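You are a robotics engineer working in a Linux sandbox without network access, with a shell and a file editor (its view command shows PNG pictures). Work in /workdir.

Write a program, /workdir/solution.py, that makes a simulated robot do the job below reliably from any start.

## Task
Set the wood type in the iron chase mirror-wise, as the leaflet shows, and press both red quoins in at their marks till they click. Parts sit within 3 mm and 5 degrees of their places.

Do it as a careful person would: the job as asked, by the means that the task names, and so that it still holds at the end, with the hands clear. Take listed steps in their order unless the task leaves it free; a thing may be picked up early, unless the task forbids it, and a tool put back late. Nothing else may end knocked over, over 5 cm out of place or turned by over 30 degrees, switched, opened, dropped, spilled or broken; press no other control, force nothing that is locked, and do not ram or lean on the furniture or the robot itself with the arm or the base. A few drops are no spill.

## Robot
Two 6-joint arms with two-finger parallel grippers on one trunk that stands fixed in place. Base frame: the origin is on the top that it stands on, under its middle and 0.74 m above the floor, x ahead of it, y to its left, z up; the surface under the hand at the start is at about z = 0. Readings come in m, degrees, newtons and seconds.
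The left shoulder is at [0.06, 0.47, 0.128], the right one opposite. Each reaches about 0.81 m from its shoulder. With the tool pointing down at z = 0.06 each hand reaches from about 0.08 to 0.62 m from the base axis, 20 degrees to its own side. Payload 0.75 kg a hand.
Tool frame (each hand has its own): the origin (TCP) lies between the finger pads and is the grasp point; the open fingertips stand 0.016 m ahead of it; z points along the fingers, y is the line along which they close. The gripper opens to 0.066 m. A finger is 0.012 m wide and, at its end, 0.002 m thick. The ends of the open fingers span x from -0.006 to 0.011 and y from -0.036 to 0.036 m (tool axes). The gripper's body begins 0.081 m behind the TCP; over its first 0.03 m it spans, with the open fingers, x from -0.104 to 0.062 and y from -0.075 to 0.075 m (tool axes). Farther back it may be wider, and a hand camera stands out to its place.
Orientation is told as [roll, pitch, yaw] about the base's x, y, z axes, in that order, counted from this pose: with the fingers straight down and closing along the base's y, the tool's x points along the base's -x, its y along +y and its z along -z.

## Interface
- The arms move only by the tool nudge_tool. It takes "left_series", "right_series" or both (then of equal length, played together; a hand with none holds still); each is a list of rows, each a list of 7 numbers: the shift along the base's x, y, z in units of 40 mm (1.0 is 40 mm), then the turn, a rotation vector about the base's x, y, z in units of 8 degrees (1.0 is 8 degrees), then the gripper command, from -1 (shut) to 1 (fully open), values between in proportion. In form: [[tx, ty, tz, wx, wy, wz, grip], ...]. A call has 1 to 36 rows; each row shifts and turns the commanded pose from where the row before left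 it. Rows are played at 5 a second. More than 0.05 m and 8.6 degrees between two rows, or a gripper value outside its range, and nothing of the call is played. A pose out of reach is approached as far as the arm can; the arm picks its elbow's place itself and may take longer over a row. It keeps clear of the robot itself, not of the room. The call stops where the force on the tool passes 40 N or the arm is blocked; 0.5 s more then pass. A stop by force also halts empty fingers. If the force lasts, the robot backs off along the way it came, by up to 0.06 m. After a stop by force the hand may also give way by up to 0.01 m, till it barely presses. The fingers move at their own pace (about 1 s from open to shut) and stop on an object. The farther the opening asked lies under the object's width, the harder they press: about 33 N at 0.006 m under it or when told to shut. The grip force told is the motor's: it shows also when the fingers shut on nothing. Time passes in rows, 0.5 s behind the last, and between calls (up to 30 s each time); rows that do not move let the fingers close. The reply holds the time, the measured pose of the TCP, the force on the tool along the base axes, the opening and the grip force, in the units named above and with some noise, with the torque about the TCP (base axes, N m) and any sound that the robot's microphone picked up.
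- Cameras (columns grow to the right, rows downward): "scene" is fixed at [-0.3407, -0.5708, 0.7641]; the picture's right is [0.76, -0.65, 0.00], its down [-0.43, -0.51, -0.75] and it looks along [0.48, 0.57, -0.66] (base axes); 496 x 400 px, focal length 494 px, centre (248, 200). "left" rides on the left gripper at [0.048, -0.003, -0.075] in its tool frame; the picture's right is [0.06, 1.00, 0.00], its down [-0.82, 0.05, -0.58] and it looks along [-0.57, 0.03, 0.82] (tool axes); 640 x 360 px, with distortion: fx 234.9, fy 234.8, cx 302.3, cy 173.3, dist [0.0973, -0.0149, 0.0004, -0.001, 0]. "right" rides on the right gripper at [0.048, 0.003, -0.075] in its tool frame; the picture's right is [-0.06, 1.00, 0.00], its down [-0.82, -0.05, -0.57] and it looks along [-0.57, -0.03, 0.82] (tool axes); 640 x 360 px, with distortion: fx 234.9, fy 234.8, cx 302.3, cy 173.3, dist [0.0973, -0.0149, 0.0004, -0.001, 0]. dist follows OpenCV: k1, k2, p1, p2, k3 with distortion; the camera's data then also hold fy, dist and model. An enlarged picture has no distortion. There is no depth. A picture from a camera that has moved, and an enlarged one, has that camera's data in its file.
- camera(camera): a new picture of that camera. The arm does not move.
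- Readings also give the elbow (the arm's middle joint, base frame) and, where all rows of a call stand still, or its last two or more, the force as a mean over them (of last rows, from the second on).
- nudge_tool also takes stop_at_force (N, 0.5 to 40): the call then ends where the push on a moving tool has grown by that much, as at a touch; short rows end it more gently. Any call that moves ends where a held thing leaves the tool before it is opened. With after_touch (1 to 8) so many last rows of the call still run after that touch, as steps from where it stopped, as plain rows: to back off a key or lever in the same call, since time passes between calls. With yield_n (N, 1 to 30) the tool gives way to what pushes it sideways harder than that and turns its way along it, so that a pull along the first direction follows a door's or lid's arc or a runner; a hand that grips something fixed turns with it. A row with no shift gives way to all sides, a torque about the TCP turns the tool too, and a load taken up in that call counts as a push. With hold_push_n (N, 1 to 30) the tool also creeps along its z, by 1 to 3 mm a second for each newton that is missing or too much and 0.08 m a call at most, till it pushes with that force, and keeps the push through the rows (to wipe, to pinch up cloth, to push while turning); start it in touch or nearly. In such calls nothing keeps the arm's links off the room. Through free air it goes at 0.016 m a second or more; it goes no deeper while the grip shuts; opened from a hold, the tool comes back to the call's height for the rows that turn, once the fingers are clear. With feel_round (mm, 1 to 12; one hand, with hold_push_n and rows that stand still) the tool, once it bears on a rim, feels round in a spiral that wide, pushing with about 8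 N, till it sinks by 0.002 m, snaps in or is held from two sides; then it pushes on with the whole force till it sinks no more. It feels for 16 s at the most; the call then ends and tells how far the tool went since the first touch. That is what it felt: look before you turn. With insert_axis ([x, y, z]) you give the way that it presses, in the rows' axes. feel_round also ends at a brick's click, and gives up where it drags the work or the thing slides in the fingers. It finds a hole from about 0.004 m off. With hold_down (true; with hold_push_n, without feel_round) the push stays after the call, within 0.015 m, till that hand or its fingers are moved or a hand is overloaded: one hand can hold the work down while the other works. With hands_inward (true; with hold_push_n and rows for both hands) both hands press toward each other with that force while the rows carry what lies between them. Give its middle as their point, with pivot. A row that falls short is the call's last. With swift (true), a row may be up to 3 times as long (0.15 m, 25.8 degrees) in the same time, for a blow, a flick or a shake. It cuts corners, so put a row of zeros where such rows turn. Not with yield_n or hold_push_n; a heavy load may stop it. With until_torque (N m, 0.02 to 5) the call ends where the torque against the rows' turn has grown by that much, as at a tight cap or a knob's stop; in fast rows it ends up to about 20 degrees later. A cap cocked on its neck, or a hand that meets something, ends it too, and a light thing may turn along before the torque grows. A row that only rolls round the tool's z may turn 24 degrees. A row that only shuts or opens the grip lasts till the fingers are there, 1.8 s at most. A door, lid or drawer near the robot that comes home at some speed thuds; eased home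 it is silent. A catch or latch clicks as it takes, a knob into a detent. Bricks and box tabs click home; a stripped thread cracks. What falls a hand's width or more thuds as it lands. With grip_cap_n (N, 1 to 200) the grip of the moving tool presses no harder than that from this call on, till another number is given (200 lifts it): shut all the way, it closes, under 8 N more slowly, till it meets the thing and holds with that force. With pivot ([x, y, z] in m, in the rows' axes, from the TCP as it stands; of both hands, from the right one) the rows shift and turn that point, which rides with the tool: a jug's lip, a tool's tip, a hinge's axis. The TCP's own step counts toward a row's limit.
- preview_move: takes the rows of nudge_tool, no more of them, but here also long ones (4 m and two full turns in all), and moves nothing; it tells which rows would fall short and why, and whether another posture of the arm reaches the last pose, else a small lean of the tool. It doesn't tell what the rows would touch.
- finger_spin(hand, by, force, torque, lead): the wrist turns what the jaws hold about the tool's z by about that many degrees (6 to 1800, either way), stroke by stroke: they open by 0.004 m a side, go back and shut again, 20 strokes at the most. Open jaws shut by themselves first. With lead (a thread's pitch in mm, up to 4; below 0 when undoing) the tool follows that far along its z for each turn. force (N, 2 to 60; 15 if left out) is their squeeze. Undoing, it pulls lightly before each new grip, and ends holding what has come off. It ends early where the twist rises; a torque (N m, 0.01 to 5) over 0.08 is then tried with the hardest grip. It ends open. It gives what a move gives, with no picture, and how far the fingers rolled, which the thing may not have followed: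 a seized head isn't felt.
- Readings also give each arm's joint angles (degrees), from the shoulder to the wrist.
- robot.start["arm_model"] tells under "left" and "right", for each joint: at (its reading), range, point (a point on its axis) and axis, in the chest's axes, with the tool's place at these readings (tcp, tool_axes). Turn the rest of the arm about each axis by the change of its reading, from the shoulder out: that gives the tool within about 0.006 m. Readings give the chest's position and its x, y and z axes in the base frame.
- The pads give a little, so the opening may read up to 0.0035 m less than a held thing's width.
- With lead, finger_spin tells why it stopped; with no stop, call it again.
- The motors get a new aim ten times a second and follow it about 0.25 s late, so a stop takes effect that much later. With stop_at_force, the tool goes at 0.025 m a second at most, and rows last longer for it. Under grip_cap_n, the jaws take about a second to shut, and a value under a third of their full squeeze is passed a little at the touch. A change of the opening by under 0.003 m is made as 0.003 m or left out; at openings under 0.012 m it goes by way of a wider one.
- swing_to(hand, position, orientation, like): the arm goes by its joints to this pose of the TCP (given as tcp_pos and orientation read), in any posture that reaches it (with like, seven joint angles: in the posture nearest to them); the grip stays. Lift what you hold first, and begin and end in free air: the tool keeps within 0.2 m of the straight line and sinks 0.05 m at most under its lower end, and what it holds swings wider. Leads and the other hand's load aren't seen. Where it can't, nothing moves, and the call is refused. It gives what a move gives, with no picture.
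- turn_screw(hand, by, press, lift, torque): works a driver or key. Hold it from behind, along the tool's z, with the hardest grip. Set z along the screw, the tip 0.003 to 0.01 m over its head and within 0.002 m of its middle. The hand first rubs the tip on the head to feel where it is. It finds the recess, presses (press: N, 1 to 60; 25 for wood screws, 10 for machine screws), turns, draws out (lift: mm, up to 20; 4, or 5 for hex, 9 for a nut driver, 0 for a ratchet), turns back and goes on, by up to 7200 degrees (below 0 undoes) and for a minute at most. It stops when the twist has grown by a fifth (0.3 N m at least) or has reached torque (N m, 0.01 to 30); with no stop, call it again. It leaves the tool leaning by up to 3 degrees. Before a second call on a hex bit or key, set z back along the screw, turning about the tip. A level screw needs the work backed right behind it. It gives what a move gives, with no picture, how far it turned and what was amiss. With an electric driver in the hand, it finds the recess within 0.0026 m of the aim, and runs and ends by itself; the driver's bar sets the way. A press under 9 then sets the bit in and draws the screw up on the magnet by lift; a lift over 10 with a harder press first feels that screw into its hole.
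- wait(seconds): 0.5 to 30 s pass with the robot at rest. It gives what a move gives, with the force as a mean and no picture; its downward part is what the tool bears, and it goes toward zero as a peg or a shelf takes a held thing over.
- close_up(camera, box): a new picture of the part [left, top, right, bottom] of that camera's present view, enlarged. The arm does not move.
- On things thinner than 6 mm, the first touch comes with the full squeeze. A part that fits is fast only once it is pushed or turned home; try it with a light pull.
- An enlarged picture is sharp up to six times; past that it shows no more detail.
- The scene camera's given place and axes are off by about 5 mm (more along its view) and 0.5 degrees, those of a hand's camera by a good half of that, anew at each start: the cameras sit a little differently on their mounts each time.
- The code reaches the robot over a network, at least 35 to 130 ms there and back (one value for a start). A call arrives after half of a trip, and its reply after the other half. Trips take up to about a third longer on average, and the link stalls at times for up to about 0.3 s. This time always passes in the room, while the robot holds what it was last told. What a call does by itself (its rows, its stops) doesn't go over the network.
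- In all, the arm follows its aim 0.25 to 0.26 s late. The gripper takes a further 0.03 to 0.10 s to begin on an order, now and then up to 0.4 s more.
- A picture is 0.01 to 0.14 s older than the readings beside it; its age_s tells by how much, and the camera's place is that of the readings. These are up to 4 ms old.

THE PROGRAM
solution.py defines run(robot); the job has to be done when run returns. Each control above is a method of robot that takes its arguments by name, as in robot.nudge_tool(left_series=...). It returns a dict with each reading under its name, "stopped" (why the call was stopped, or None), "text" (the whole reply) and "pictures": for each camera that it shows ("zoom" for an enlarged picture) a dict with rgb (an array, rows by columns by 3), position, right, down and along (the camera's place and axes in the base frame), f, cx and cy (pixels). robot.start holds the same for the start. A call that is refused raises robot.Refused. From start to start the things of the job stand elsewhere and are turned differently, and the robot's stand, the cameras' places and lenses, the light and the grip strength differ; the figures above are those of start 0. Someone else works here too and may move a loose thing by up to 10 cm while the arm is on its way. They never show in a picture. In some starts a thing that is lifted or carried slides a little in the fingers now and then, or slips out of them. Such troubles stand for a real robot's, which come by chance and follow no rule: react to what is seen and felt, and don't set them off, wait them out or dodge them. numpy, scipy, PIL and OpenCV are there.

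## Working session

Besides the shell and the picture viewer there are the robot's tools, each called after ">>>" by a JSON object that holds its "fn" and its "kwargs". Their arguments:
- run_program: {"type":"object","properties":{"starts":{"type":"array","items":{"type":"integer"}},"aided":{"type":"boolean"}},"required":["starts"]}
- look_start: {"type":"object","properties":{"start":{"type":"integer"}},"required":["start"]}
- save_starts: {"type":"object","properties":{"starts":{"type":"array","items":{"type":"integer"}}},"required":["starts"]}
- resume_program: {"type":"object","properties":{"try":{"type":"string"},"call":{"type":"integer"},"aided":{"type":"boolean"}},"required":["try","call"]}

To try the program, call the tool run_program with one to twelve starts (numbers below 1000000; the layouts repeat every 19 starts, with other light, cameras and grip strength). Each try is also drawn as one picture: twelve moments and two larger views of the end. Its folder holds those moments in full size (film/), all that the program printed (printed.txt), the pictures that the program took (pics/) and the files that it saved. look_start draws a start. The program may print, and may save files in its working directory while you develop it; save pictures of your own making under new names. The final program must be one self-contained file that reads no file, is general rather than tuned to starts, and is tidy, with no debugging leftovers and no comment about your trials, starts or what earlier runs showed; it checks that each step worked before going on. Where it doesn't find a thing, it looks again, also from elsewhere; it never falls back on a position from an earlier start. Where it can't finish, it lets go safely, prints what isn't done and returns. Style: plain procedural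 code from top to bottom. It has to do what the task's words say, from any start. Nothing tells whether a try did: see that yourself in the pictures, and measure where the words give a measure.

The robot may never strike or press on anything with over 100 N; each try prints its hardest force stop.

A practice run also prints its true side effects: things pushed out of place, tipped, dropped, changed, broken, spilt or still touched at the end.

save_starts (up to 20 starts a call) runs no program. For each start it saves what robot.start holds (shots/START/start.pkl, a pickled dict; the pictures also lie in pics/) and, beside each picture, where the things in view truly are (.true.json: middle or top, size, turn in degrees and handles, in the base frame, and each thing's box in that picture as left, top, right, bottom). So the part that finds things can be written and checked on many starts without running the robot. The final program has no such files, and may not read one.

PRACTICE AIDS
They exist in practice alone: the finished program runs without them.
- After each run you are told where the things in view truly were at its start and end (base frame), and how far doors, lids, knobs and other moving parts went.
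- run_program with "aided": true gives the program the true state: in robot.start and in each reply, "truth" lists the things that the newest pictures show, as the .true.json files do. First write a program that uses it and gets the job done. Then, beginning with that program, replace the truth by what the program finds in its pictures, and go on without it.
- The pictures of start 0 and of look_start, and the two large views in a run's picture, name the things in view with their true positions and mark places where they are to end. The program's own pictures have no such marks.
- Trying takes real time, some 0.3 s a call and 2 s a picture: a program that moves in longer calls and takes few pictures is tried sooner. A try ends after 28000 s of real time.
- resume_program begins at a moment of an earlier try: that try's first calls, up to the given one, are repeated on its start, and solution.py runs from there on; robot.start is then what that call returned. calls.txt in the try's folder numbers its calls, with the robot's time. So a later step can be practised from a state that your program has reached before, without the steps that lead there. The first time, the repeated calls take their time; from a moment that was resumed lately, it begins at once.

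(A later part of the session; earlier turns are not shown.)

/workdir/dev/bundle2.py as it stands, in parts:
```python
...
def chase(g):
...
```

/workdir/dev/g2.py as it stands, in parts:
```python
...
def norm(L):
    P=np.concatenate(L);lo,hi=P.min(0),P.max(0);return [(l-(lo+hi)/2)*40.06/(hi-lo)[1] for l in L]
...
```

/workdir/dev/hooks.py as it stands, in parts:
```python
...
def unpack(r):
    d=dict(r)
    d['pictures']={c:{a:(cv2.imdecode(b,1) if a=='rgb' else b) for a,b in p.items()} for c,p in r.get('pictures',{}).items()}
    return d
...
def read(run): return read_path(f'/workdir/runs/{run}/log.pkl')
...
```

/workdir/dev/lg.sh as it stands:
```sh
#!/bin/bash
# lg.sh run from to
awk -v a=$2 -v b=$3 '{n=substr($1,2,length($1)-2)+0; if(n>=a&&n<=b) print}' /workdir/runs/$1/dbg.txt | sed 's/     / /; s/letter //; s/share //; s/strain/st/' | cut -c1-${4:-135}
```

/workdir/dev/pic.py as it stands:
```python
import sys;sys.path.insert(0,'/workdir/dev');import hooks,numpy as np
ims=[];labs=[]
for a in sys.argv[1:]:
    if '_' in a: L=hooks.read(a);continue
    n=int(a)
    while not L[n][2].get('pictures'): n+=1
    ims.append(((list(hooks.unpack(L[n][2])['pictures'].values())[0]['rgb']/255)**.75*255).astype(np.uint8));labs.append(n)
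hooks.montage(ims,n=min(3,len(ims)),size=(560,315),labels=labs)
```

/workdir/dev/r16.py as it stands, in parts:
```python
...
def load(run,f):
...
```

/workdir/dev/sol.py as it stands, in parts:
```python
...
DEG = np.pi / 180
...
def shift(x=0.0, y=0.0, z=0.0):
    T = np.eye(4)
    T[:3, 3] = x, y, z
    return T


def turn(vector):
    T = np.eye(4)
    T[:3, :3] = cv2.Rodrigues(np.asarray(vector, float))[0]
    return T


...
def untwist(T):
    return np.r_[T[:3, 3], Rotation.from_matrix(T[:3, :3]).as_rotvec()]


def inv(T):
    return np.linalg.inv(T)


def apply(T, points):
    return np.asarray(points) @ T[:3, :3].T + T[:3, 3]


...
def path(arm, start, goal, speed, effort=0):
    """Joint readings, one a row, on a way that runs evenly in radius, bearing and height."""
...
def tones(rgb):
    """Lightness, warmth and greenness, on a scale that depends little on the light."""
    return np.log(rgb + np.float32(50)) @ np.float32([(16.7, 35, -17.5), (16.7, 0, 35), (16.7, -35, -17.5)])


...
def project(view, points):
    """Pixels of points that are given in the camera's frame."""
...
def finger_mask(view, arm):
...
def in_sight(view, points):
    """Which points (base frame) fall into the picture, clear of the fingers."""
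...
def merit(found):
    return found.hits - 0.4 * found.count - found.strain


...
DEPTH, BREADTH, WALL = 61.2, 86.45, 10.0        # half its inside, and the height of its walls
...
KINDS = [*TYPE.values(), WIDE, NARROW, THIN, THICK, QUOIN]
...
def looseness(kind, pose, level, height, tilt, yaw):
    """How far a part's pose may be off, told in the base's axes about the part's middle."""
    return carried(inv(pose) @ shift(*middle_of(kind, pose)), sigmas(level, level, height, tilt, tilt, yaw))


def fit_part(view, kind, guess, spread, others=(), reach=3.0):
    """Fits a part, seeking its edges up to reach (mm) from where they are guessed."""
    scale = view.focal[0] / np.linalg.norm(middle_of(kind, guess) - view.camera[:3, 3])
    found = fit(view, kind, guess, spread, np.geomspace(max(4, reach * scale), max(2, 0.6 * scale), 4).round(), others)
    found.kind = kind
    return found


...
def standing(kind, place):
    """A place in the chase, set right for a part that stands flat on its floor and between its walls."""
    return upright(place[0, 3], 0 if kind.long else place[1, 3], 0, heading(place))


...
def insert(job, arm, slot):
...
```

View /workdir/runs/049_start6010/film.png

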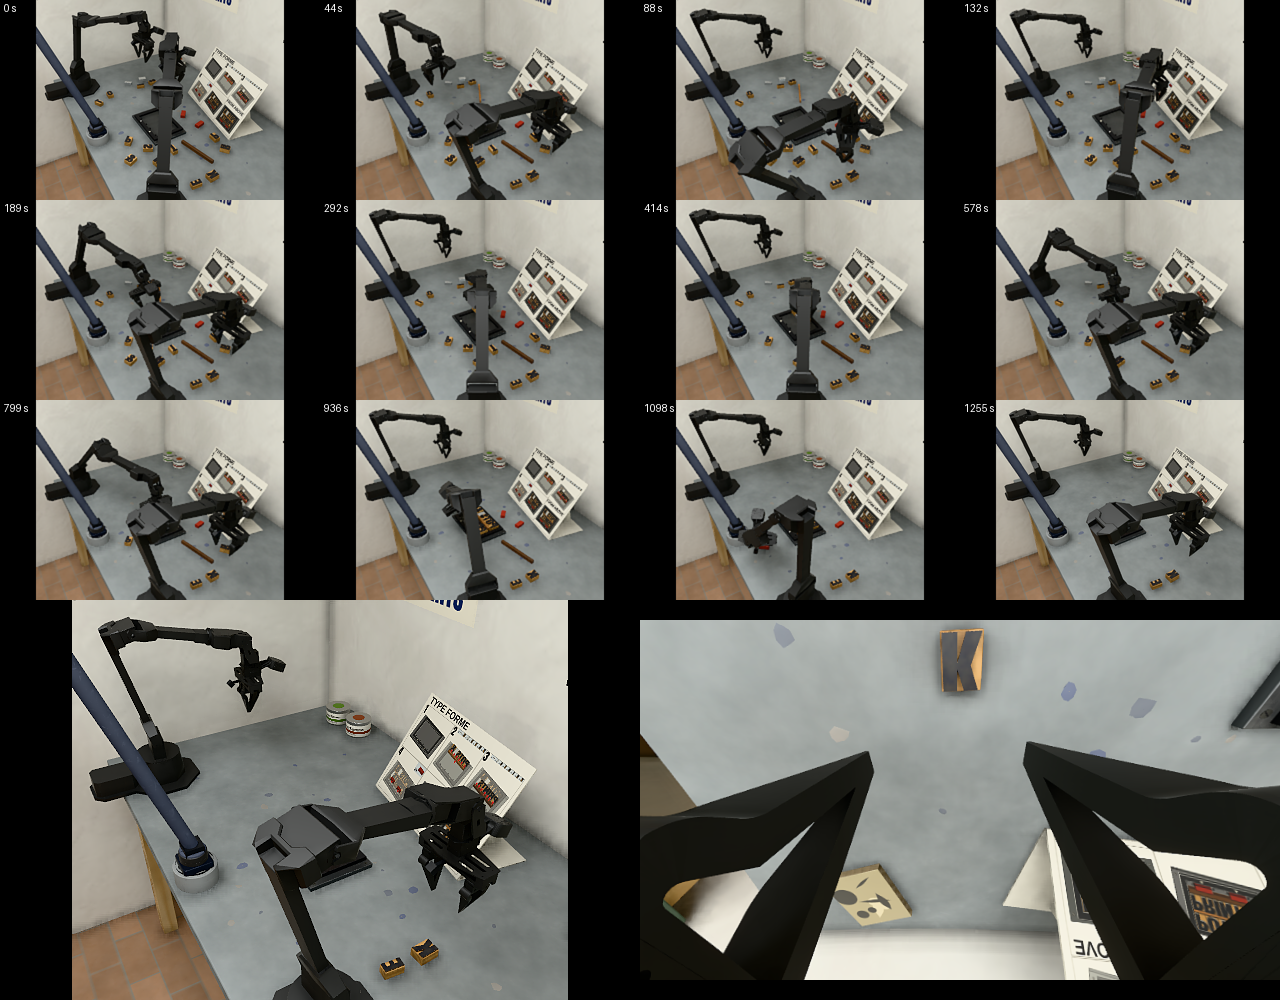

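```bash
cd /workdir; dev/lg.sh 049_start6010 276 400 150 | head -52; python3 dev/pic.py 049_start6010 305 318 333 356 380 400 420 440 655
```

```text
[276] grip thin reglet 0.78 n 216 st 3.9 | moved -6.7 0.0 0.2 0.1 -3.0 0.1 | grip -6.9 0.1 6.2 -20.3 -0.1 178.7 w 7.2
[278] grip thin reglet 0.80 n 216 st 0.3 | moved -0.4 0.1 0.1 0.0 -0.3 -0.1 | grip -7.3 0.1 6.0 20.7 0.1 -178.8 w 7.2
[279] chase  0.85 n 130 st 0.2 | -0.5 0.4 -0.6 -0.1 0.1 0.0
[284] near 6.0 -0.8 5.6 0.0 0.2 0.1
[285] low 4.6 -1.0 -1.5 0.0 0.4 -0.0
[286] left -4.8 0.3 3.9 -0.1 -2.6 -0.1
[287] down -6.1 0.5 3.3 -0.0 0.0 -0.1
[292] chase  0.72 n 265 st 0.2 | -0.3 0.4 -0.8 -0.0 -0.2 -0.0
[293] place thin reglet 0.68 n 270 st 7.0 | -1.8 3.3 0.3 0.4 0.4 -89.8
[295] chase  0.86 n 277 st 0.4 | -0.6 -0.0 -0.7 -0.2 -0.2 -0.1
[299] push thin reglet 0.7 -0.0 0.2 0.2 0.1 -0.2
[300] back -4.9 0.6 0.4 0.1 -0.0 0.0
[305] chase  0.82 n 292 st 0.3 | 0.1 -1.0 -0.6 -0.1 -0.2 -0.0
[305] place & 0.79 n 371 st 2.8 | 40.1 68.0 0.5 0.3 0.3 -90.1
[305] place wide spacer 0.91 n 95 st 0.3 | 40.4 37.1 -0.1 -0.0 0.0 -90.0
[305] place S 0.77 n 318 st 2.2 | 40.2 11.4 0.4 0.5 0.0 -90.1
[305] place T 0.75 n 266 st 2.0 | 40.3 -14.5 0.4 0.4 -0.3 -89.9
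[305] place O 0.74 n 278 st 1.6 | 40.2 -42.6 0.4 0.2 -0.2 -89.5
[305] place P 0.80 n 259 st 7.8 | 40.1 -72.3 0.9 0.1 -0.7 -89.9
[305] place thin reglet 0.79 n 435 st 0.7 | 15.1 -0.0 -0.1 0.3 -0.1 -90.4
[305] narrow spacer 321.7 374.0 0.0 0.1 -0.2 49.2 left cost 0.0 grip 0.0 0.0 7.5 0.0 0.0 180.0  t 1118
[309] identify narrow spacer 0.91 n 190 st 0.6 | 321.6 372.0 -0.5 0.2 -0.4 49.1
[311] second narrow spacer 0.90 n 190 st 0.3 | 321.7 371.5 -0.7 0.2 -0.4 49.0
[316] grip narrow spacer 0.78 n 137 st 0.2 | moved -0.4 -0.0 -0.3 -0.1 0.3 -0.1 | grip -0.4 -0.0 8.0 -0.6 -0.2 -179.9 w 41.0
[318] grip narrow spacer 0.75 n 138 st 0.0 | moved -0.1 0.0 -0.2 -0.0 -0.0 0.1 | grip -0.4 0.0 8.1 -0.5 -0.2 -180.0 w 41.0
[319] chase  0.74 n 435 st 0.2 | -0.4 0.1 -0.5 -0.1 -0.1 -0.0
[322] low 2.7 -0.7 2.6 -0.1 -0.0 -0.1
[323] left -0.4 -0.5 1.6 0.2 -0.1 -0.1
[324] down -0.8 -1.1 -0.7 -0.0 -0.1 -0.1
[329] chase  0.69 n 593 st 0.1 | -0.3 0.4 -0.4 -0.1 -0.0 0.0
[330] place narrow spacer 0.88 n 128 st 0.3 | -20.6 78.4 -0.1 -0.0 -0.1 -89.9
[330] S 450.6 307.0 0.5 -1.1 -0.7 95.2 left cost 0.0 grip 0.0 0.0 11.0 0.0 0.0 180.0  t 1159
[334] identify S 0.85 n 391 st 0.9 | 449.5 306.2 -0.1 0.3 -0.0 95.3
[336] second S 0.83 n 391 st 0.5 | 449.3 305.9 -0.5 0.2 0.1 95.2
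[341] grip S 0.88 n 282 st 0.1 | moved -0.1 0.0 -0.4 0.1 -0.3 0.0 | grip 0.9 0.0 10.7 -0.7 -0.1 180.0 w 41.0
[343] grip S 0.89 n 283 st 0.2 | moved 0.1 -0.0 0.2 -0.1 0.2 0.2 | grip 0.9 -0.0 10.5 -0.4 0.1 179.8 w 41.0
[344] chase  0.76 n 362 st 0.1 | -0.3 0.4 -0.6 0.0 0.1 -0.0
[348] low 3.9 0.1 3.0 -0.1 -0.1 -0.0
[349] left -0.9 1.4 1.9 -0.2 -0.1 0.1
[350] down -0.9 1.0 0.3 0.1 0.0 -0.0
[355] chase  0.72 n 451 st 0.1 | -0.2 0.2 -0.5 -0.0 0.2 -0.0
[356] place S 0.88 n 335 st 1.5 | -18.4 56.8 0.4 0.2 -0.2 -90.1
[356] T 99.7 256.7 0.3 0.4 -0.7 26.7 left cost 0.0 grip 0.0 0.0 11.0 0.0 0.0 180.0  t 1212
[359] identify T 0.82 n 340 st 1.2 | 98.7 256.2 1.0 0.4 0.1 26.4
[361] second T 0.88 n 331 st 0.7 | 98.6 255.9 0.6 0.2 0.3 26.4
[366] grip T 0.91 n 243 st 0.1 | moved 0.0 -0.0 -0.1 0.1 -0.4 0.1 | grip -0.5 -0.0 11.4 -0.2 -0.1 179.9 w 41.0
[368] grip T 0.89 n 244 st 0.1 | moved 0.1 0.0 0.0 0.1 0.2 0.1 | grip -0.5 0.0 11.4 0.1 -0.3 179.8 w 41.0
[369] chase  0.75 n 282 st 0.2 | -0.6 -0.1 -0.9 0.1 -0.0 -0.1
[371] low 4.1 0.4 3.3 -0.0 -0.0 0.1
[372] left -1.2 1.1 1.6 -0.0 0.2 0.1
[373] down -1.1 0.3 -0.1 -0.0 -0.0 0.1
[378] chase  0.78 n 396 st 0.2 | -0.4 -0.4 -0.7 0.0 -0.1 -0.1
```

View /workdir/view/a.png

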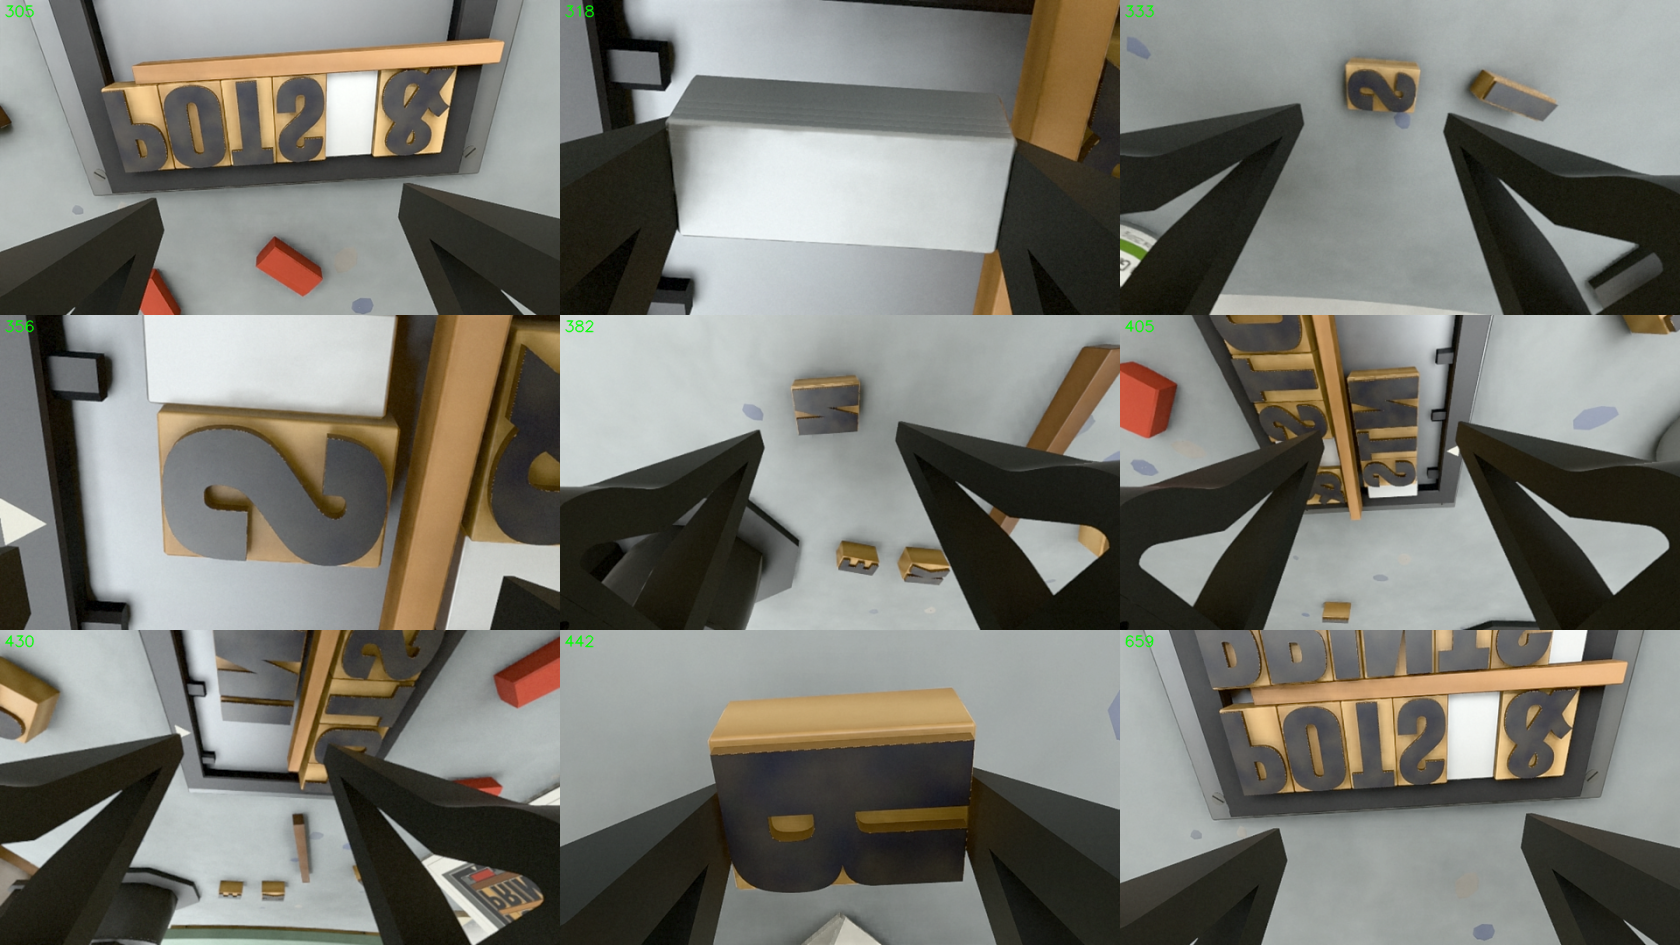

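```bash
cd /workdir; dev/lg.sh 049_start6010 262 293 170; ls runs/049_start6010/fit | awk -F_ '$1>=265 && $1<=306' | tr '\n' ' '; python3 dev/pic.py 049_start6010 268 269 271 276 278 279 292 293 295
```

```text
[264] chase  0.76 n 275 st 1.0 | -2.1 -0.7 0.4 0.1 -0.2 0.1
[265] place P 0.89 n 255 st 1.1 | 31.9 -71.9 0.1 -0.1 -0.1 -90.1
[265] thin reglet 433.1 186.2 0.4 -0.8 -0.8 63.2 left cost 0.8 grip 0.0 0.0 7.9 -15.7 0.0 179.3  t 1048
[269] identify thin reglet 0.80 n 349 st 8.4 | 431.3 182.8 -5.1 -0.3 -1.8 -116.9
[271] second thin reglet 0.78 n 263 st 1.4 | 430.8 181.9 -4.9 -0.5 -1.9 -117.0
[276] grip thin reglet 0.78 n 216 st 3.9 | moved -6.7 0.0 0.2 0.1 -3.0 0.1 | grip -6.9 0.1 6.2 -20.3 -0.1 178.7 w 7.2
[278] grip thin reglet 0.80 n 216 st 0.3 | moved -0.4 0.1 0.1 0.0 -0.3 -0.1 | grip -7.3 0.1 6.0 20.7 0.1 -178.8 w 7.2
[279] chase  0.85 n 130 st 0.2 | -0.5 0.4 -0.6 -0.1 0.1 0.0
[284] near 6.0 -0.8 5.6 0.0 0.2 0.1
[285] low 4.6 -1.0 -1.5 0.0 0.4 -0.0
[286] left -4.8 0.3 3.9 -0.1 -2.6 -0.1
[287] down -6.1 0.5 3.3 -0.0 0.0 -0.1
[292] chase  0.72 n 265 st 0.2 | -0.3 0.4 -0.8 -0.0 -0.2 -0.0
[293] place thin reglet 0.68 n 270 st 7.0 | -1.8 3.3 0.3 0.4 0.4 -89.8
0265_place.jpg 0269_identify.jpg 0271_second.jpg 0276_grip.jpg 0278_grip.jpg 0279_chase.jpg 0292_chase.jpg 0293_place.jpg 0295_chase.jpg 0305_chase.jpg 0305_place.jpg 
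```

View /workdir/view/a.png

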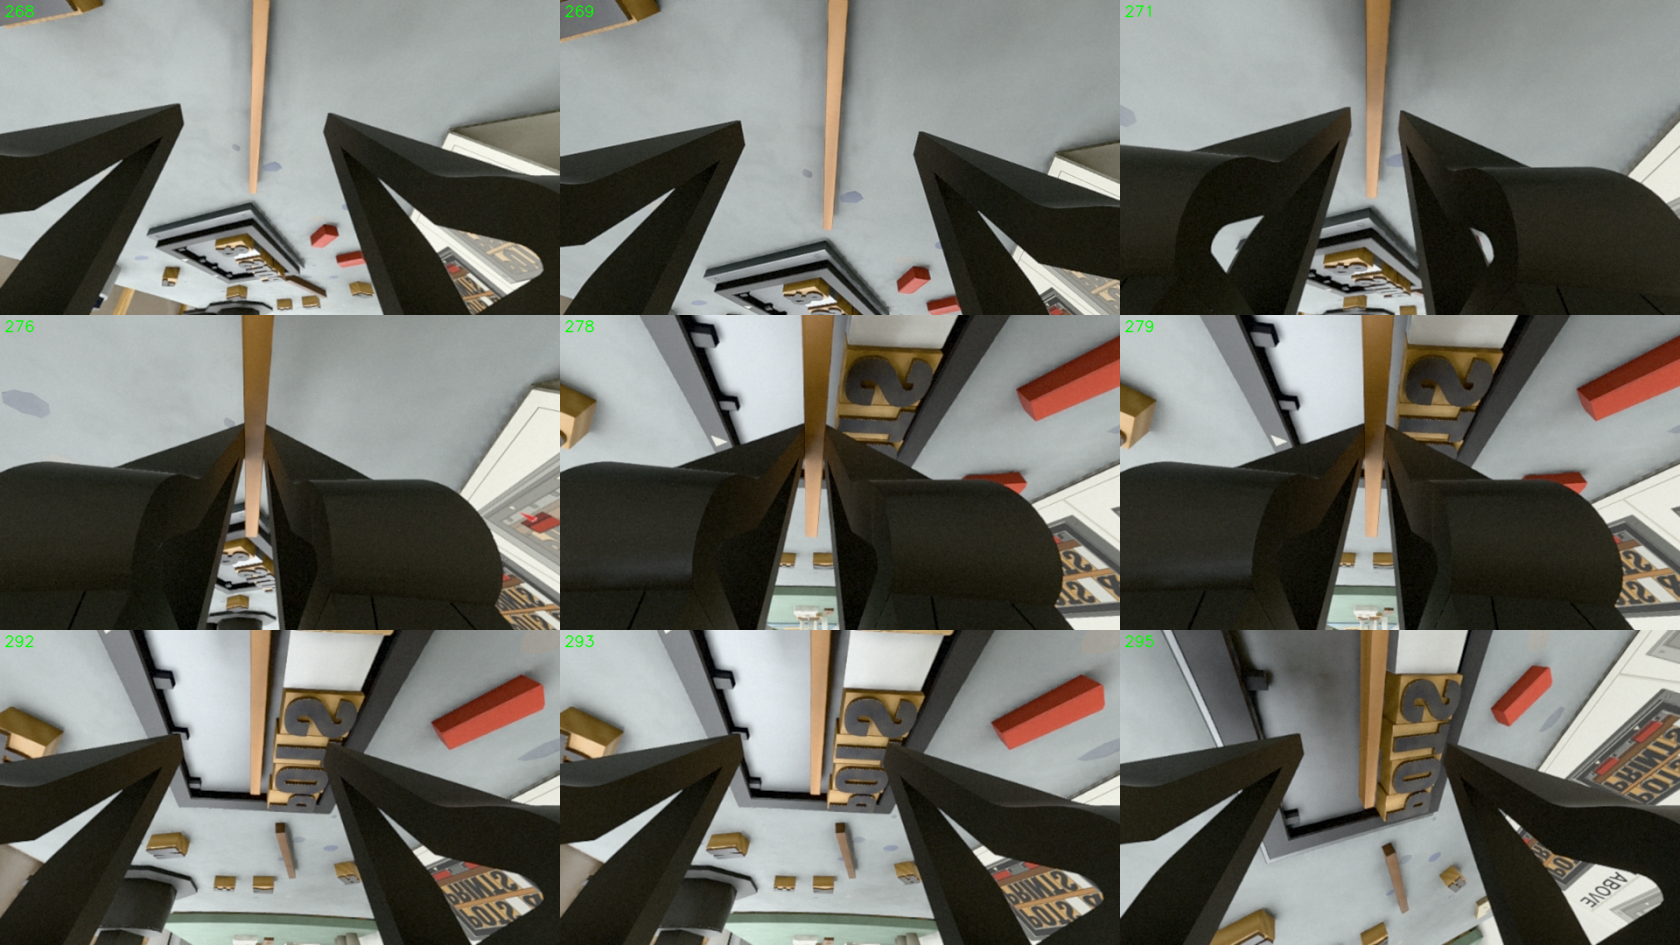

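```bash
cd /workdir; cat > dev/r24.py <<'EOF'
import sys,glob,re
for pre in sys.argv[1:]:
  for d in sorted(glob.glob('runs/%s_start*'%pre)):
    try: L=open(d+'/dbg.txt').read().split('\n')
    except OSError: continue
    out=[];cur=None
    for l in L:
        w=l.split()
        if len(w)<3: continue
        if w[1]=='identify':
            cur=None
            if 'reglet' in l:
                v=l.split('|')[1].split(); cur=[w[2][2]+w[0]+' z%s p%s'%(v[2],v[4])]; out.append(cur)
        elif cur is not None:
            if w[1]=='second': v=l.split('|')[1].split(); cur.append('z%s'%v[2])
            elif w[1]=='grip' and len(cur)==2: v=l.split('|')[1].split(); cur.append('g(%s %s)'%(v[1],v[5]))
            elif w[1]=='down': cur.append('d(%s %s)'%(w[2],w[4]))
            elif w[1]=='place': cur.append('P'); cur=None
    print(d[5:8]+d[14:], ' | '.join(' '.join(c) for c in out if c[-1]=='P'))
EOF
python3 dev/r24.py 030 031 037 047 049
```

```text
0301043 i[280] z-1.8 p-0.5 z-2.0 g(-0.5 -0.3) d(0.7 -1.8) P | i[560] z0.8 p-1.9 z1.5 g(1.3 0.4) d(-3.5 0.7) P
0302001 i[270] z-1.4 p-1.1 z-1.0 g(1.6 0.9) d(-4.6 1.1) P | i[525] z-1.8 p0.0 z-1.4 g(0.2 -0.3) d(0.1 -0.8) P
0302002 i[293] z-1.2 p-0.6 z-0.6 g(0.3 -0.2) d(-0.7 -0.4) P | i[618] z-0.4 p-0.0 z-0.7 g(0.2 -0.7) d(0.5 1.4) P
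0302003 i[273] z-1.4 p-0.6 z-1.8 g(1.7 1.0) d(-1.1 -1.8) P | i[567] z-1.7 p0.1 z-1.1 g(-0.4 -0.6) d(-2.5 -0.5) P
0302004 i[289] z-1.3 p0.0 z-0.8 g(-1.4 -0.7) d(3.2 -0.4) P | i[631] z1.1 p-0.4 z1.4 g(0.8 -0.6) d(-2.3 0.1) P
0302005 i[267] z-1.7 p-1.0 z-0.6 g(0.8 0.8) d(-1.3 0.7) P | i[593] z-0.5 p0.5 z-0.3 g(-1.8 -0.9) d(-3.2 1.4) P
0302006 i[323] z1.2 p-0.0 z1.2 g(1.0 0.8) d(-3.6 -0.3) P | i[620] z-1.0 p-1.7 z-0.8 g(-1.7 0.0) d(0.9 0.0) P
0302007 i[299] z-6.4 p-1.0 z-5.6 g(-2.2 -1.4) d(3.7 -0.8) P | i[575] z1.6 p-0.2 z1.6 g(-1.3 -0.5) d(-2.5 0.4) P
0302008 i[276] z-1.8 p0.4 z-1.2 g(0.3 0.3) d(-1.5 -0.5) P | i[521] z-0.6 p-0.1 z-0.8 g(-0.8 -0.3) d(-1.0 0.1) P
0302009 i[270] z-1.2 p-0.5 z-1.0 g(0.8 0.3) d(-1.1 -0.6) P | i[564] z1.1 p-0.3 z0.9 g(-0.2 -0.0) d(-0.8 0.7) P
0302010 i[303] z1.8 p-0.5 z3.1 g(2.3 -0.1) d(1.6 2.4) P | i[571] z1.1 p0.3 z1.3 g(-5.5 -5.5) d(-5.4 3.8) d(-5.7 3.4) d(-5.8 3.1) P
0302011 i[259] z1.3 p-0.1 z1.9 g(-0.4 0.1) d(-0.5 0.9) P | i[552] z-2.5 p-0.8 z-2.8 g(0.3 0.2) d(0.8 0.8) P
0311043 i[281] z-2.3 p-0.6 z-2.3 g(-0.5 0.6) d(0.2 -2.1) P | i[548] z0.6 p-1.5 z1.5 g(1.2 0.4) d(-2.7 0.3) P
0313001 i[292] z-2.2 p0.6 z-2.6 g(1.8 -0.1) d(0.2 0.7) P | i[583] z-0.3 p0.2 z-0.3 g(0.5 0.0) d(0.3 -0.2) P
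0313002 i[268] z-1.8 p-0.7 z-0.9 g(3.2 -0.1) d(-4.1 6.6) d(-4.1 6.4) d(-6.8 1.2) P | i[522] z-1.5 p-0.2 z1.1 g(-0.1 0.3) d(2.3 2.0) P
0313003 i[266] z0.5 p-1.2 z-0.2 g(0.8 0.2) d(0.2 -0.8) P | i[526] z0.1 p-0.0 z0.6 g(-0.4 -0.1) d(1.5 -0.1) P
0313004 i[261] z-2.1 p-0.5 z-2.3 g(-0.0 0.0) d(-0.2 -1.4) P
0313005 i[285] z-1.1 p-1.0 z-1.6 g(4.5 2.3) d(-4.9 -0.7) P | i[588] z-1.7 p-0.1 z-1.1 g(-0.7 0.0) d(-0.5 -0.1) P
0313006 i[280] z-1.2 p0.6 z0.6 g(-0.6 -0.7) d(-0.8 2.6) P | i[523] z0.8 p-0.3 z1.5 g(-0.0 0.1) d(-1.1 0.3) P
0313007 i[259] z-0.6 p-0.8 z-0.4 g(1.3 0.1) d(-1.8 0.5) P | i[524] z-0.5 p-0.2 z-1.0 g(0.5 -0.6) d(-0.7 -0.4) P
0313008 i[258] z-0.6 p0.3 z-1.2 g(-0.3 -0.8) d(-1.0 -0.3) P | i[496] z-1.2 p-0.1 z-0.4 g(-0.0 0.6) d(-1.0 -0.3) P
0313009 i[305] z4.5 p-1.9 z7.4 g(-0.1 1.1) d(0.1 3.0) P | i[647] z-0.9 p0.6 z-1.1 g(-1.4 -0.6) d(0.0 0.6) P
0313010 i[272] z-0.8 p-0.5 z-0.9 g(0.6 -0.0) d(-0.8 -0.5) P | i[539] z0.6 p-0.6 z1.2 g(0.8 0.2) d(2.1 1.0) P
03138 i[262] z-1.6 p-0.4 z-1.9 g(1.0 0.3) d(-0.4 -0.8) P | i[577] z0.9 p0.7 z2.1 g(-1.5 -0.1) d(-1.1 0.8) P
0373004 i[259] z-2.3 p-0.9 z-2.4 g(0.1 -0.0) d(0.0 -1.2) P | i[507] z-0.8 p-0.6 z-0.4 g(-0.5 0.3) d(-0.3 -0.0) P
0374025 i[269] z2.3 p0.1 z1.2 g(0.1 0.1) d(-2.4 -0.2) P | i[626] z0.5 p-0.0 z0.7 g(-1.1 -0.3) d(-1.5 -0.9) P
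0374027 i[287] z-2.9 p-0.3 z-2.7 g(1.5 1.3) d(-0.6 -1.3) P | i[561] z-0.9 p-0.5 z-1.4 g(-0.8 -0.2) d(-1.9 -0.8) P
0374035 i[291] z-1.7 p-0.7 z-0.1 g(1.5 0.2) d(-3.5 1.0) P | i[608] z-0.6 p0.5 z-1.3 g(-2.5 -0.9) d(-3.2 1.3) P
0374040 i[285] z-2.1 p-0.1 z-2.7 g(-1.7 -1.0) d(1.6 -1.6) P | i[562] z2.0 p-0.0 z2.4 g(-1.8 -0.9) d(-1.4 0.7) P
0374054 i[296] z-1.8 p-0.4 z-1.2 g(0.1 0.6) d(-1.0 0.0) P | i[618] z-0.7 p0.7 z-1.1 g(0.0 -0.1) d(-0.3 0.8) P
0374061 i[261] z-0.7 p-0.1 z0.3 g(0.6 0.1) d(-3.4 0.9) P | i[543] z1.7 p-1.2 z1.4 g(0.5 0.1) d(0.7 2.1) P
0374062 i[313] z-0.7 p0.4 z-0.7 g(0.4 0.7) d(0.7 -0.1) P | i[639] z1.7 p0.5 z1.4 g(0.4 0.2) d(0.6 0.3) P
0374065 i[286] z-3.6 p0.3 z-3.3 g(1.8 0.8) d(0.1 -1.3) P | i[566] z-1.1 p-0.4 z-1.1 g(-0.1 -0.2) d(-0.5 -0.1) P
0374066 i[293] z-1.6 p-0.2 z-1.8 g(0.6 0.4) d(-1.0 -0.2) P | i[546] z0.1 p0.5 z0.1 g(1.0 0.0) d(-0.2 0.4) P
0374074 i[357] z-0.6 p0.7 z1.2 g(0.1 0.3) d(-2.2 1.0) P | i[634] z-1.1 p0.3 z-0.8 g(0.3 0.3) d(-0.7 -0.2) P
0374085 i[266] z-0.5 p0.3 z-0.0 g(1.7 0.9) d(-3.9 1.2) P | i[524] z-2.9 p0.2 z-2.1 g(0.6 -0.4) d(0.9 -0.6) P
0475005 i[269] z-1.0 p0.2 z-0.8 g(-0.3 0.3) d(-1.6 -1.0) P | i[542] z0.7 p-0.2 z0.1 g(-1.2 0.1) d(-2.0 0.3) P
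0475013 i[273] z0.3 p-1.3 z1.9 g(-4.2 -1.9) d(1.3 0.9) P | i[590] z-2.7 p-0.8 z-1.7 g(-0.2 0.2) d(-0.7 0.7) P
0475014 i[287] z-0.9 p0.4 z-0.8 g(0.4 0.7) d(-1.1 -0.4) P | i[576] z0.4 p-0.3 z0.7 g(-0.3 0.1) d(-1.9 1.9) P
0475015 i[294] z-3.3 p0.2 z-1.7 g(0.5 0.2) d(-0.6 0.1) P | i[583] z0.3 p0.2 z0.4 g(-0.3 0.5) d(-0.6 0.9) P
0475016 i[265] z-1.6 p-0.5 z-1.8 g(1.0 -0.5) d(-0.7 -0.5) P | i[524] z-2.5 p0.3 z-2.5 g(0.2 -0.1) d(-0.2 0.0) P
0475017 i[271] z-0.9 p-1.1 z-0.3 g(-0.0 -0.3) d(-0.7 -0.6) P | i[553] z0.2 p0.3 z0.3 g(-0.6 -0.7) d(-0.4 0.1) P
0475018 i[258] z-0.6 p-0.1 z-0.4 g(0.4 -0.4) d(-0.2 0.2) P | i[512] z-1.7 p-0.7 z-1.8 g(-0.4 -0.3) d(-1.3 0.0) P
0475019 i[273] z-2.8 p-1.0 z-3.0 g(1.3 0.5) d(3.1 -2.2) P | i[560] z-1.1 p0.1 z-0.7 g(0.5 -0.2) d(0.7 0.1) P
0475020 i[280] z-0.6 p0.3 z0.1 g(1.9 0.5) d(-0.3 1.2) P | i[519] z0.7 p-0.7 z1.2 g(-0.2 0.1) d(-1.2 0.4) P
0475021 i[276] z-0.5 p-1.1 z-0.1 g(1.5 0.7) d(-1.8 0.5) P | i[553] z-0.2 p-0.9 z-0.4 g(-0.4 0.4) d(-2.4 0.2) P
0475022 i[283] z-2.9 p-1.2 z-2.5 g(-1.6 -0.6) d(3.1 -0.7) P | i[528] z-0.2 p-0.0 z-0.6 g(-0.9 0.6) d(-1.5 0.2) P
0475023 i[289] z0.3 p-0.5 z-0.7 g(-0.6 -0.5) d(-1.7 -0.2) P | i[556] z-1.5 p0.2 z-2.0 g(-0.5 -0.4) d(-1.8 0.1) P
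0496001 i[267] z0.8 p-1.1 z0.8 g(0.3 -0.3) d(-1.8 -0.4) P | i[575] z-0.9 p-0.4 z-1.4 g(0.0 0.6) d(-0.6 1.3) P
0496002 i[289] z-0.7 p-0.3 z-1.2 g(0.2 0.6) d(0.6 -1.1) P | i[589] z0.9 p-0.2 z0.8 g(-2.4 0.3) d(-2.1 -0.3) P
0496003 i[308] z-2.8 p-0.1 z-2.5 g(4.0 6.5) d(2.6 -0.1) P | i[593] z-0.7 p-0.6 z-0.4 g(0.1 -0.1) d(0.9 1.3) P
0496004 i[273] z0.4 p-0.0 z-0.0 g(-0.5 -0.2) d(-1.5 0.7) P | i[550] z-1.2 p-0.2 z-0.6 g(-0.0 0.1) d(-2.2 0.5) P
0496005 i[264] z-0.7 p0.2 z-0.7 g(0.4 0.8) d(-0.6 -1.4) P | i[526] z1.6 p-1.8 z1.2 g(-0.2 -0.2) d(-1.8 0.8) P
0496006 i[264] z-2.8 p0.7 z-0.6 g(0.3 0.2) d(-2.2 0.3) P | i[516] z-0.3 p-0.1 z0.8 g(0.1 -0.4) d(-1.1 1.0) P
0496007 i[279] z-2.4 p-1.2 z-2.8 g(0.2 -0.2) d(-0.1 -2.6) P | i[565] z-1.6 p-0.1 z-1.5 g(-1.0 0.1) d(0.1 -0.2) P
0496008 i[280] z-3.0 p-0.5 z-3.5 g(0.5 0.5) d(2.0 -2.1) P | i[529] z0.4 p0.0 z0.9 g(0.9 -0.2) d(0.3 -0.1) P
0496009 i[271] z-2.1 p-1.4 z-2.1 g(0.2 -0.1) d(-0.6 -1.1) P | i[547] z-0.4 p0.1 z-0.4 g(0.3 0.2) d(-1.1 0.2) P
0496010 i[269] z-5.1 p-1.8 z-4.9 g(-6.7 -3.0) d(-6.1 3.3) P | i[527] z-0.8 p-0.4 z-0.5 g(1.6 0.2) d(-0.0 0.5) P
0496011 i[297] z-0.7 p-0.8 z1.0 g(6.0 1.5) d(-4.3 2.2) P | i[571] z-0.6 p0.6 z-0.6 g(0.6 -0.5) d(-0.5 0.3) P
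0496012 i[267] z-2.9 p-1.4 z-2.6 g(0.6 0.3) d(3.7 -1.9) P | i[634] z1.0 p-0.4 z0.8 g(-0.2 -0.2) d(-0.1 0.8) P
```

```bash
cd /workdir; cat dev/r23.py; cat dev/t13.py; cat dev/dbg.py; ls runs/049_start6010/jobs | tr '\n' ' '; grep -n "note(\|trace(\|tell(" src/h_set.py
```

```text
import sys;sys.path.insert(0,'/workdir/dev')
import hooks,dbg,numpy as np,cv2,glob,time,re
import sol as S
def cases(run):
    L=hooks.read(run)
    for f in sorted(glob.glob(f'/workdir/runs/{run}/jobs/*.pkl')):
        job=dbg.restore(vars(S),f,None)
        if not job.lost: continue
        views=[];arms={a.name:a for a in job.arms}
        for name,k,r in L[job.n+1:job.n+40]:
            if name=='close_up' or len(views)==6: break
            if name=='nudge_tool':
                for a in job.arms: S.take_readings(a,r)
            if name=='camera':
                a=arms[k['camera']]
                if a.hand[2,3]<150: break
                views.append(S.new_view(a,hooks.unpack(r)['pictures'][k['camera']]))
        yield job,views
if __name__=='__main__':
    ims=[]
    for spec in sys.argv[1:]:
        run,_,at=spec.partition(':')
        for job,views in cases(run):
            if at and abs(job.n-int(at))>4: continue
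            lost=job.lost[-1];kind=lost.kind;n=len(job.parts);t=time.time();T=[];spot=S.middle_of(kind,lost.pose)
            S.trace=lambda w,P: T.append((w,P))
            S.find_perched(job,views,kind,spot)
            T.sort(key=lambda t:-float(t[0].split()[1]))
            print(run,job.n,kind.name,len(views),'FOUND' if len(job.parts)>n else 'none',np.round(S.untwist(T[0][1])/(1,1,1,S.DEG,S.DEG,S.DEG)).astype(int),[t[0][6:] for t in T[:7]],flush=True)
            for v in views:
                fd=S.fit_part(v,kind,T[0][1],S.looseness(kind,T[0][1],.1,.1,.1,.1),S.solids_of(job.parts[:n])+S.fixtures(job))
                uv=S.project(v,S.apply(S.inv(v.camera),(spot*(1,1,0.5))[None]))[0].astype(int).clip(0,(639,359))
                im=cv2.copyMakeBorder(hooks.draw(S,v,fd,k=3),210,210,210,210,0);ims.append(im[uv[1]*3:uv[1]*3+420,uv[0]*3:uv[0]*3+420])
    hooks.montage(ims[:12],n=3 if len(ims)<=6 else 6,size=(420,420) if len(ims)<=6 else (260,260))


import sys; sys.path.insert(0,'/workdir/dev')
import hooks, dbg, json
CFG=json.load(open('/workdir/dev/drop.json'))
def after_resume(job):
    for _ in range(CFG['steps']):
        try:
            recover(job)
            if not next_step(job): break
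        except Trouble: pass
dbg.attach(globals(), resume=lambda robot: CFG['job'])
"""Development logging: wraps run() and gives note/trace/tell."""
import hooks,numpy as np,cv2,types,pickle,time,os,traceback,builtins
def save(G,job,path):
    class P(pickle.Pickler):
        def persistent_id(s,o):
            if isinstance(o,(hooks.Recorder,hooks.Replay)): return 'robot'
            if isinstance(o,Exception): return 'view'
            if isinstance(o,types.SimpleNamespace):
                if hasattr(o,'turns'): return o.name
                if hasattr(o,'tones') or hasattr(o,'hit'): return 'view'
    job.n=job.arms[0].robot.n
    with open(path,'wb') as f: P(f).dump((job,[(a.lens.focal,a.lens.centre,a.lens.dist) for a in job.arms]))
def restore(G,path,robot):
    kinds={k.name:k for k in G['KINDS']}
    class U(pickle.Unpickler):
        def persistent_load(s,i): return robot if i=='robot' else None if i=='view' else kinds[i]
    job,lenses=U(open(path,'rb')).load();job.views=[]
    for a,(f,c,d) in zip(job.arms,lenses): a.lens=types.SimpleNamespace(focal=f,centre=c,dist=d,rgb=np.zeros((360,640,3),np.uint8))
    return job
def attach(G,replay=None,resume=None):
    S=types.SimpleNamespace(**G);DEG=G['DEG'];st=types.SimpleNamespace(robot=None,t0=time.time(),f=None,job=None,im=None,key=None)
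    def log(*a):
        print('[%d]'%st.robot.n,*a,file=st.f or None,flush=True)
    def six(T): return ' '.join('%.1f'%v for v in G['untwist'](T)/(1,1,1,DEG,DEG,DEG))
    def note(what,part,found,view,extra=None):
        s='%s %s share %.2f n %d strain %.1f'%(what,found.kind.name if hasattr(found,'kind') else '',found.share,len(found.marks),found.strain)
        if hasattr(found,'lead'): s+=' lead %.0f'%found.lead
        if what=='grip': s+=' | moved '+six(G['inv'](view.hand)@found.pose@view.arm.load.grip)+' | grip '+six(G['inv'](found.pose)@view.hand)+' w %.1f'%view.arm.width
        elif what=='chase': s+=' | '+six(G['inv'](st.job.chase)@found.pose)
        elif extra is not None: s+=' | '+six(extra)
        else: s+=' | '+six(found.pose)
        log('   ',s)
        if st.f:
            os.makedirs('fit',exist_ok=True)
            key=(st.robot.n,id(view));st.im=hooks.draw(S,view,found,im=st.im if st.key==key else None,k=1280/view.rgb.shape[1]*0.625,mask=False);st.key=key
            cv2.imwrite('fit/%04d_%s.jpg'%(st.robot.n,what),st.im[:,:,::-1])
            job=st.job
            others=G['in_the_way'](job,part) if what in('identify','second','place') else G['solids_of'](job.parts) if what=='chase' else []
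            pickle.dump(dict(what=what,n=st.robot.n,kind=found.kind.name if hasattr(found,'kind') else '',pose=found.pose,share=found.share,camera=view.camera,hand=view.hand,mount=view.arm.mount,width=view.arm.width,others=others,arm=view.arm.name),st.cases);st.cases.flush()
    def trace(what,T,arm=None):
        r=st.robot.last;log('   ',what,six(T),*([r.get(arm.name+'_wrist_force'),[l for l in r['text'].split('\n') if 'click' in l or 'sound' in l or 'hear' in l]] if arm else []))
    def tell(part,step):
        log(part.kind.name,six(part.pose),step.arm.name,'cost %.1f'%step.cost,'grip',six(step.grip),'' if step.rest is None else 'via '+six(step.rest.pose),'t %.0f'%(time.time()-st.t0))
    def pr(*a):
        builtins.print('[%d]'%st.robot.n,*a)
        if st.f: log('!!',*a)
    G.update(job_chase=lambda arm: st.job.chase,note=note,trace=trace,tell=tell,print=pr)
    def tinit(s,*a): Exception.__init__(s,*a);pr('Trouble:',*a)
    G['Trouble'].__init__=tinit
    gb=G['get_bearings']
    def get_bearings(job,aside):
        st.job=job;gb(job,aside)
        if st.f: pickle.dump(dict(chase=job.chase,leaflet=job.leaflet,arms={a.name:(a.mount,a.offset) for a in job.arms},parts=[(p.kind.name,p.pose) for p in job.parts],n=st.robot.n),open('bearings.pkl','wb'))
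        log('chase',six(job.chase),[np.round(a.offset/DEG,1) for a in job.arms],len(job.sightings))
        log([(p.kind.name.replace('letter ',''),*np.round(p.pose[:2,3]).astype(int).tolist()) for p in job.parts])
    G['get_bearings']=get_bearings
    ns=G['next_step']
    def next_step(job):
        st.job=job
        if st.f:
            os.makedirs('jobs',exist_ok=True);save(G,job,'jobs/%04d.pkl'%st.robot.n)
        return ns(job)
    G['next_step']=next_step
    run0=G['run']
    def run(robot):
        if replay: st.robot=robot
        else: st.robot=hooks.Recorder(robot);st.f=open('dbg.txt','w');st.cases=open('cases.pkl','wb')
        try:
            if resume:
                job=st.job=restore(G,resume(robot),st.robot);st.robot.n=job.n
                (G.get('after_resume') or G['set_forme'])(job)
            else: run0(st.robot)
            for stage in st.job.stages:
                log('END',' | '.join('%s %s'%(s.kind.name.replace('letter ',''),'-' if s.part is None else ' '.join('%.1f'%v for v in (G['untwist'](G['inv'](s.home)@G['place_of'](st.job,s.part))/(1,1,1,DEG,DEG,DEG))[[1,0,2,5]])) for s in stage.slots))
        except hooks.End as e: pr('cut off',e)
        except Exception:
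            traceback.print_exc();log(traceback.format_exc())
    G['run']=run
    return st
0112.pkl 0135.pkl 0160.pkl 0183.pkl 0209.pkl 0239.pkl 0265.pkl 0293.pkl 0302.pkl 0305.pkl 0330.pkl 0356.pkl 0379.pkl 0406.pkl 0431.pkl 0455.pkl 0480.pkl 0522.pkl 0524.pkl 0549.pkl 0559.pkl 0562.pkl 0581.pkl 0609.pkl 0631.pkl 0656.pkl 9:    note('chase', None, found, view)
25:    note('place', part, found, view, place)
112:                trace('near', inv(chase @ tilted) @ arm.hand @ inv(arm.load.grip))
117:        trace('low', inv(tilted) @ place)
124:                trace('down' if pose is start else 'left', inv(start) @ place)
137:        trace('press %d' % force, inv(job_chase(arm)) @ arm.hand @ inv(arm.load.grip), arm)
181:        trace('push ' + slot.kind.name, inv(home) @ inv(chase) @ arm.hand @ inv(tips))
183:        trace('back', inv(home) @ inv(chase) @ arm.hand @ inv(tips))
```

```bash
cd /workdir; cat > dev/r25.py <<'EOF'
"""End checks for reglets on recorded overview pictures."""
import sys;sys.path.insert(0,'/workdir/dev')
import hooks,dbg,numpy as np,cv2,glob,pickle
import sol as S
from types import SimpleNamespace as R
kinds={k.name:k for k in S.KINDS}
def cases(run):
    out=[];f=open(f'/workdir/runs/{run}/cases.pkl','rb')
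    while True:
        try: out.append(pickle.load(f))
        except EOFError: return out
def collect(pres):
    res=[]
    for pre in pres:
        for d in sorted(glob.glob('/workdir/runs/%s*'%pre)):
            run=d.split('/')[-1];C=cases(run);L=hooks.read(run)
            for c in C:
                if c['what']!='place' or 'reglet' not in c['kind']: continue
                ch=[k for k in C if k['what']=='chase' and k['n']==c['n']]
                if not ch: continue
                pic=list(hooks.unpack(L[c['n']][2])['pictures'].values())[0]
                shrink=min(1.0,480/pic['f']);rgb=cv2.resize(pic['rgb'],None,fx=shrink,fy=shrink,interpolation=cv2.INTER_AREA)
                v=R(rgb=rgb,dist=pic.get('dist',(0,0,0,0)),focal=np.array([pic['f'],pic.get('fy',pic['f'])])*shrink,centre=np.array([pic['cx'],pic['cy']])*shrink-0.5,camera=c['camera'],hand=c['hand'])
                v.covered=S.finger_mask(v,R(mount=c['mount'],width=c['width']))
                res.append((run,c,ch[0],v))
    return res
if __name__=='__main__':
    res=collect(sys.argv[1:]);pickle.dump(res,open('/workdir/dev/reg.pkl','wb'));print(len(res))
EOF
python3 dev/r25.py 030 031 037 047 049; cat > dev/r26.py <<'EOF'
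import sys;sys.path.insert(0,'/workdir/dev')
import pickle,numpy as np,sol as S
from sol import *
kinds={k.name:k for k in KINDS};rows=[]
for run,c,ch,v in pickle.load(open('/workdir/dev/reg.pkl','rb')):
    v.tones=tones(v.rgb);kind=kinds[c['kind']];chase=ch['pose'];place=standing(kind,inv(chase)@c['pose'])
    f=lambda g: fit_part(v,kind,chase@g,looseness(kind,g,1.5,0.4,0.4,1.5),c['others'],2)
    flat=f(place)
    alt=max((f(shift(0,side*over,WALL/2)@turn(X*side*3.4*DEG)@place) for side in (1,-1) for over in (2,6,10,14,18,22)),key=merit)
    im=np.log(v.rgb+8.0);warm=im[...,0]-im[...,2];warm-=np.median(warm)
    def w(ys):
        p=apply(chase,[(place[0,3]+x,y,16) for x in(-2,0,2) for y in ys]);ok=in_sight(v,p)
        if not ok.any(): return np.nan
        u,vv=project(v,apply(inv(v.camera),p[ok])).round().astype(int).T
        return np.median(warm[vv,u])
    rows.append((merit(alt)-merit(flat),run,c['n'],kind.name[:5],flat.share,alt.share,w((88.5,89.5,90.5)),w((-88.5,-89.5,-90.5)),w((80,81,82)),w((-80,-81,-82)),untwist(inv(chase)@alt.pose)[[1,2]].round(1)))
for r in sorted(rows,key=lambda r:-r[0])[:8]: print('%.0f %s %d %s flat %.2f alt %.2f | out %.2f %.2f in %.2f %.2f %s'%r)
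a=np.array([r[6:10] for r in rows]);print(len(rows),'nan',np.isnan(a).sum(0));print('out',np.sort(np.nan_to_num(a[:,:2]).max(1))[::-1][:8].round(2));print('in',np.sort(a[:,2:].min(1))[:8].round(2));print(np.percentile([r[0] for r in rows],(5,50,95)))
EOF
python3 dev/r26.py
```

```text
122
123 031_start3001 328 thin  flat 0.72 alt 0.85 | out -0.02 -0.04 in 0.69 0.68 [0.5 5.2]
119 047_start5023 321 thin  flat 0.67 alt 0.82 | out 0.02 0.00 in 0.70 0.67 [-0.5  5. ]
116 047_start5005 302 thin  flat 0.92 alt 0.83 | out 0.02 -0.02 in 0.71 0.68 [1.1 5.2]
115 037_start4085 301 thin  flat 0.89 alt 0.83 | out 0.03 0.00 in 0.60 0.64 [-0.5  5.2]
114 049_start6011 330 thin  flat 0.69 alt 0.81 | out -0.02 -0.02 in 0.64 0.60 [1.  5.1]
110 049_start6010 305 thin  flat 0.74 alt 0.79 | out 0.68 -0.01 in 0.70 0.48 [17.1  5.4]
108 047_start5016 301 thin  flat 0.68 alt 0.79 | out 0.06 0.03 in 0.50 0.58 [1.1 5.2]
107 049_start6003 344 thin  flat 0.67 alt 0.79 | out 0.09 0.07 in 0.75 0.70 [-0.5  5.1]
122 nan [0 0 0 0]
out [0.68 0.11 0.11 0.1  0.09 0.09 0.09 0.07]
in [0.26 0.28 0.29 0.29 0.29 0.3  0.3  0.3 ]
[-19.93606435  55.23902489 107.58672596]
```

```bash
cd /workdir; cat > dev/r27.py <<'EOF'
import sys;sys.path.insert(0,'/workdir/dev')
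import pickle,numpy as np,sol as S
from sol import *
kinds={k.name:k for k in KINDS};rows=[]
for run,c,ch,v in pickle.load(open('/workdir/dev/reg.pkl','rb')):
    v.tones=tones(v.rgb);kind=kinds[c['kind']];chase=ch['pose'];place=standing(kind,inv(chase)@c['pose'])
    def tone(x,y):
        p=apply(chase,[(place[0,3]+x+dx,y+dy,16) for dx in(-2,0,2) for dy in (-1,0,1)])
        assert in_sight(v,p).all()
        u,vv=project(v,apply(inv(v.camera),p)).round().astype(int).T
        return np.median(v.tones[vv,u],0)
    for side in (1,-1):
        A,B,C=tone(0,side*89.5),tone(0,side*65),tone(-14,side*95)
        rows.append((np.linalg.norm(A-C)/np.linalg.norm(A-B),(A-C)[1]/(B-C)[1],run,c['n'],kind.name[:5],side,A.round(),B.round(),C.round()))
for k in (0,1):
    for r in sorted(rows,key=lambda r:-r[k])[:5]: print('%.2f %.2f'%r[:2],*r[2:])
EOF
python3 dev/r27.py
```

```text
Traceback (most recent call last):
  File "/workdir/dev/r27.py", line 13, in <module>
    A,B,C=tone(0,side*89.5),tone(0,side*65),tone(-14,side*95)
                                            ~~~~^^^^^^^^^^^^^
  File "/workdir/dev/r27.py", line 9, in tone
    assert in_sight(v,p).all()
           ~~~~~~~~~~~~~~~~~^^
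AssertionError
```

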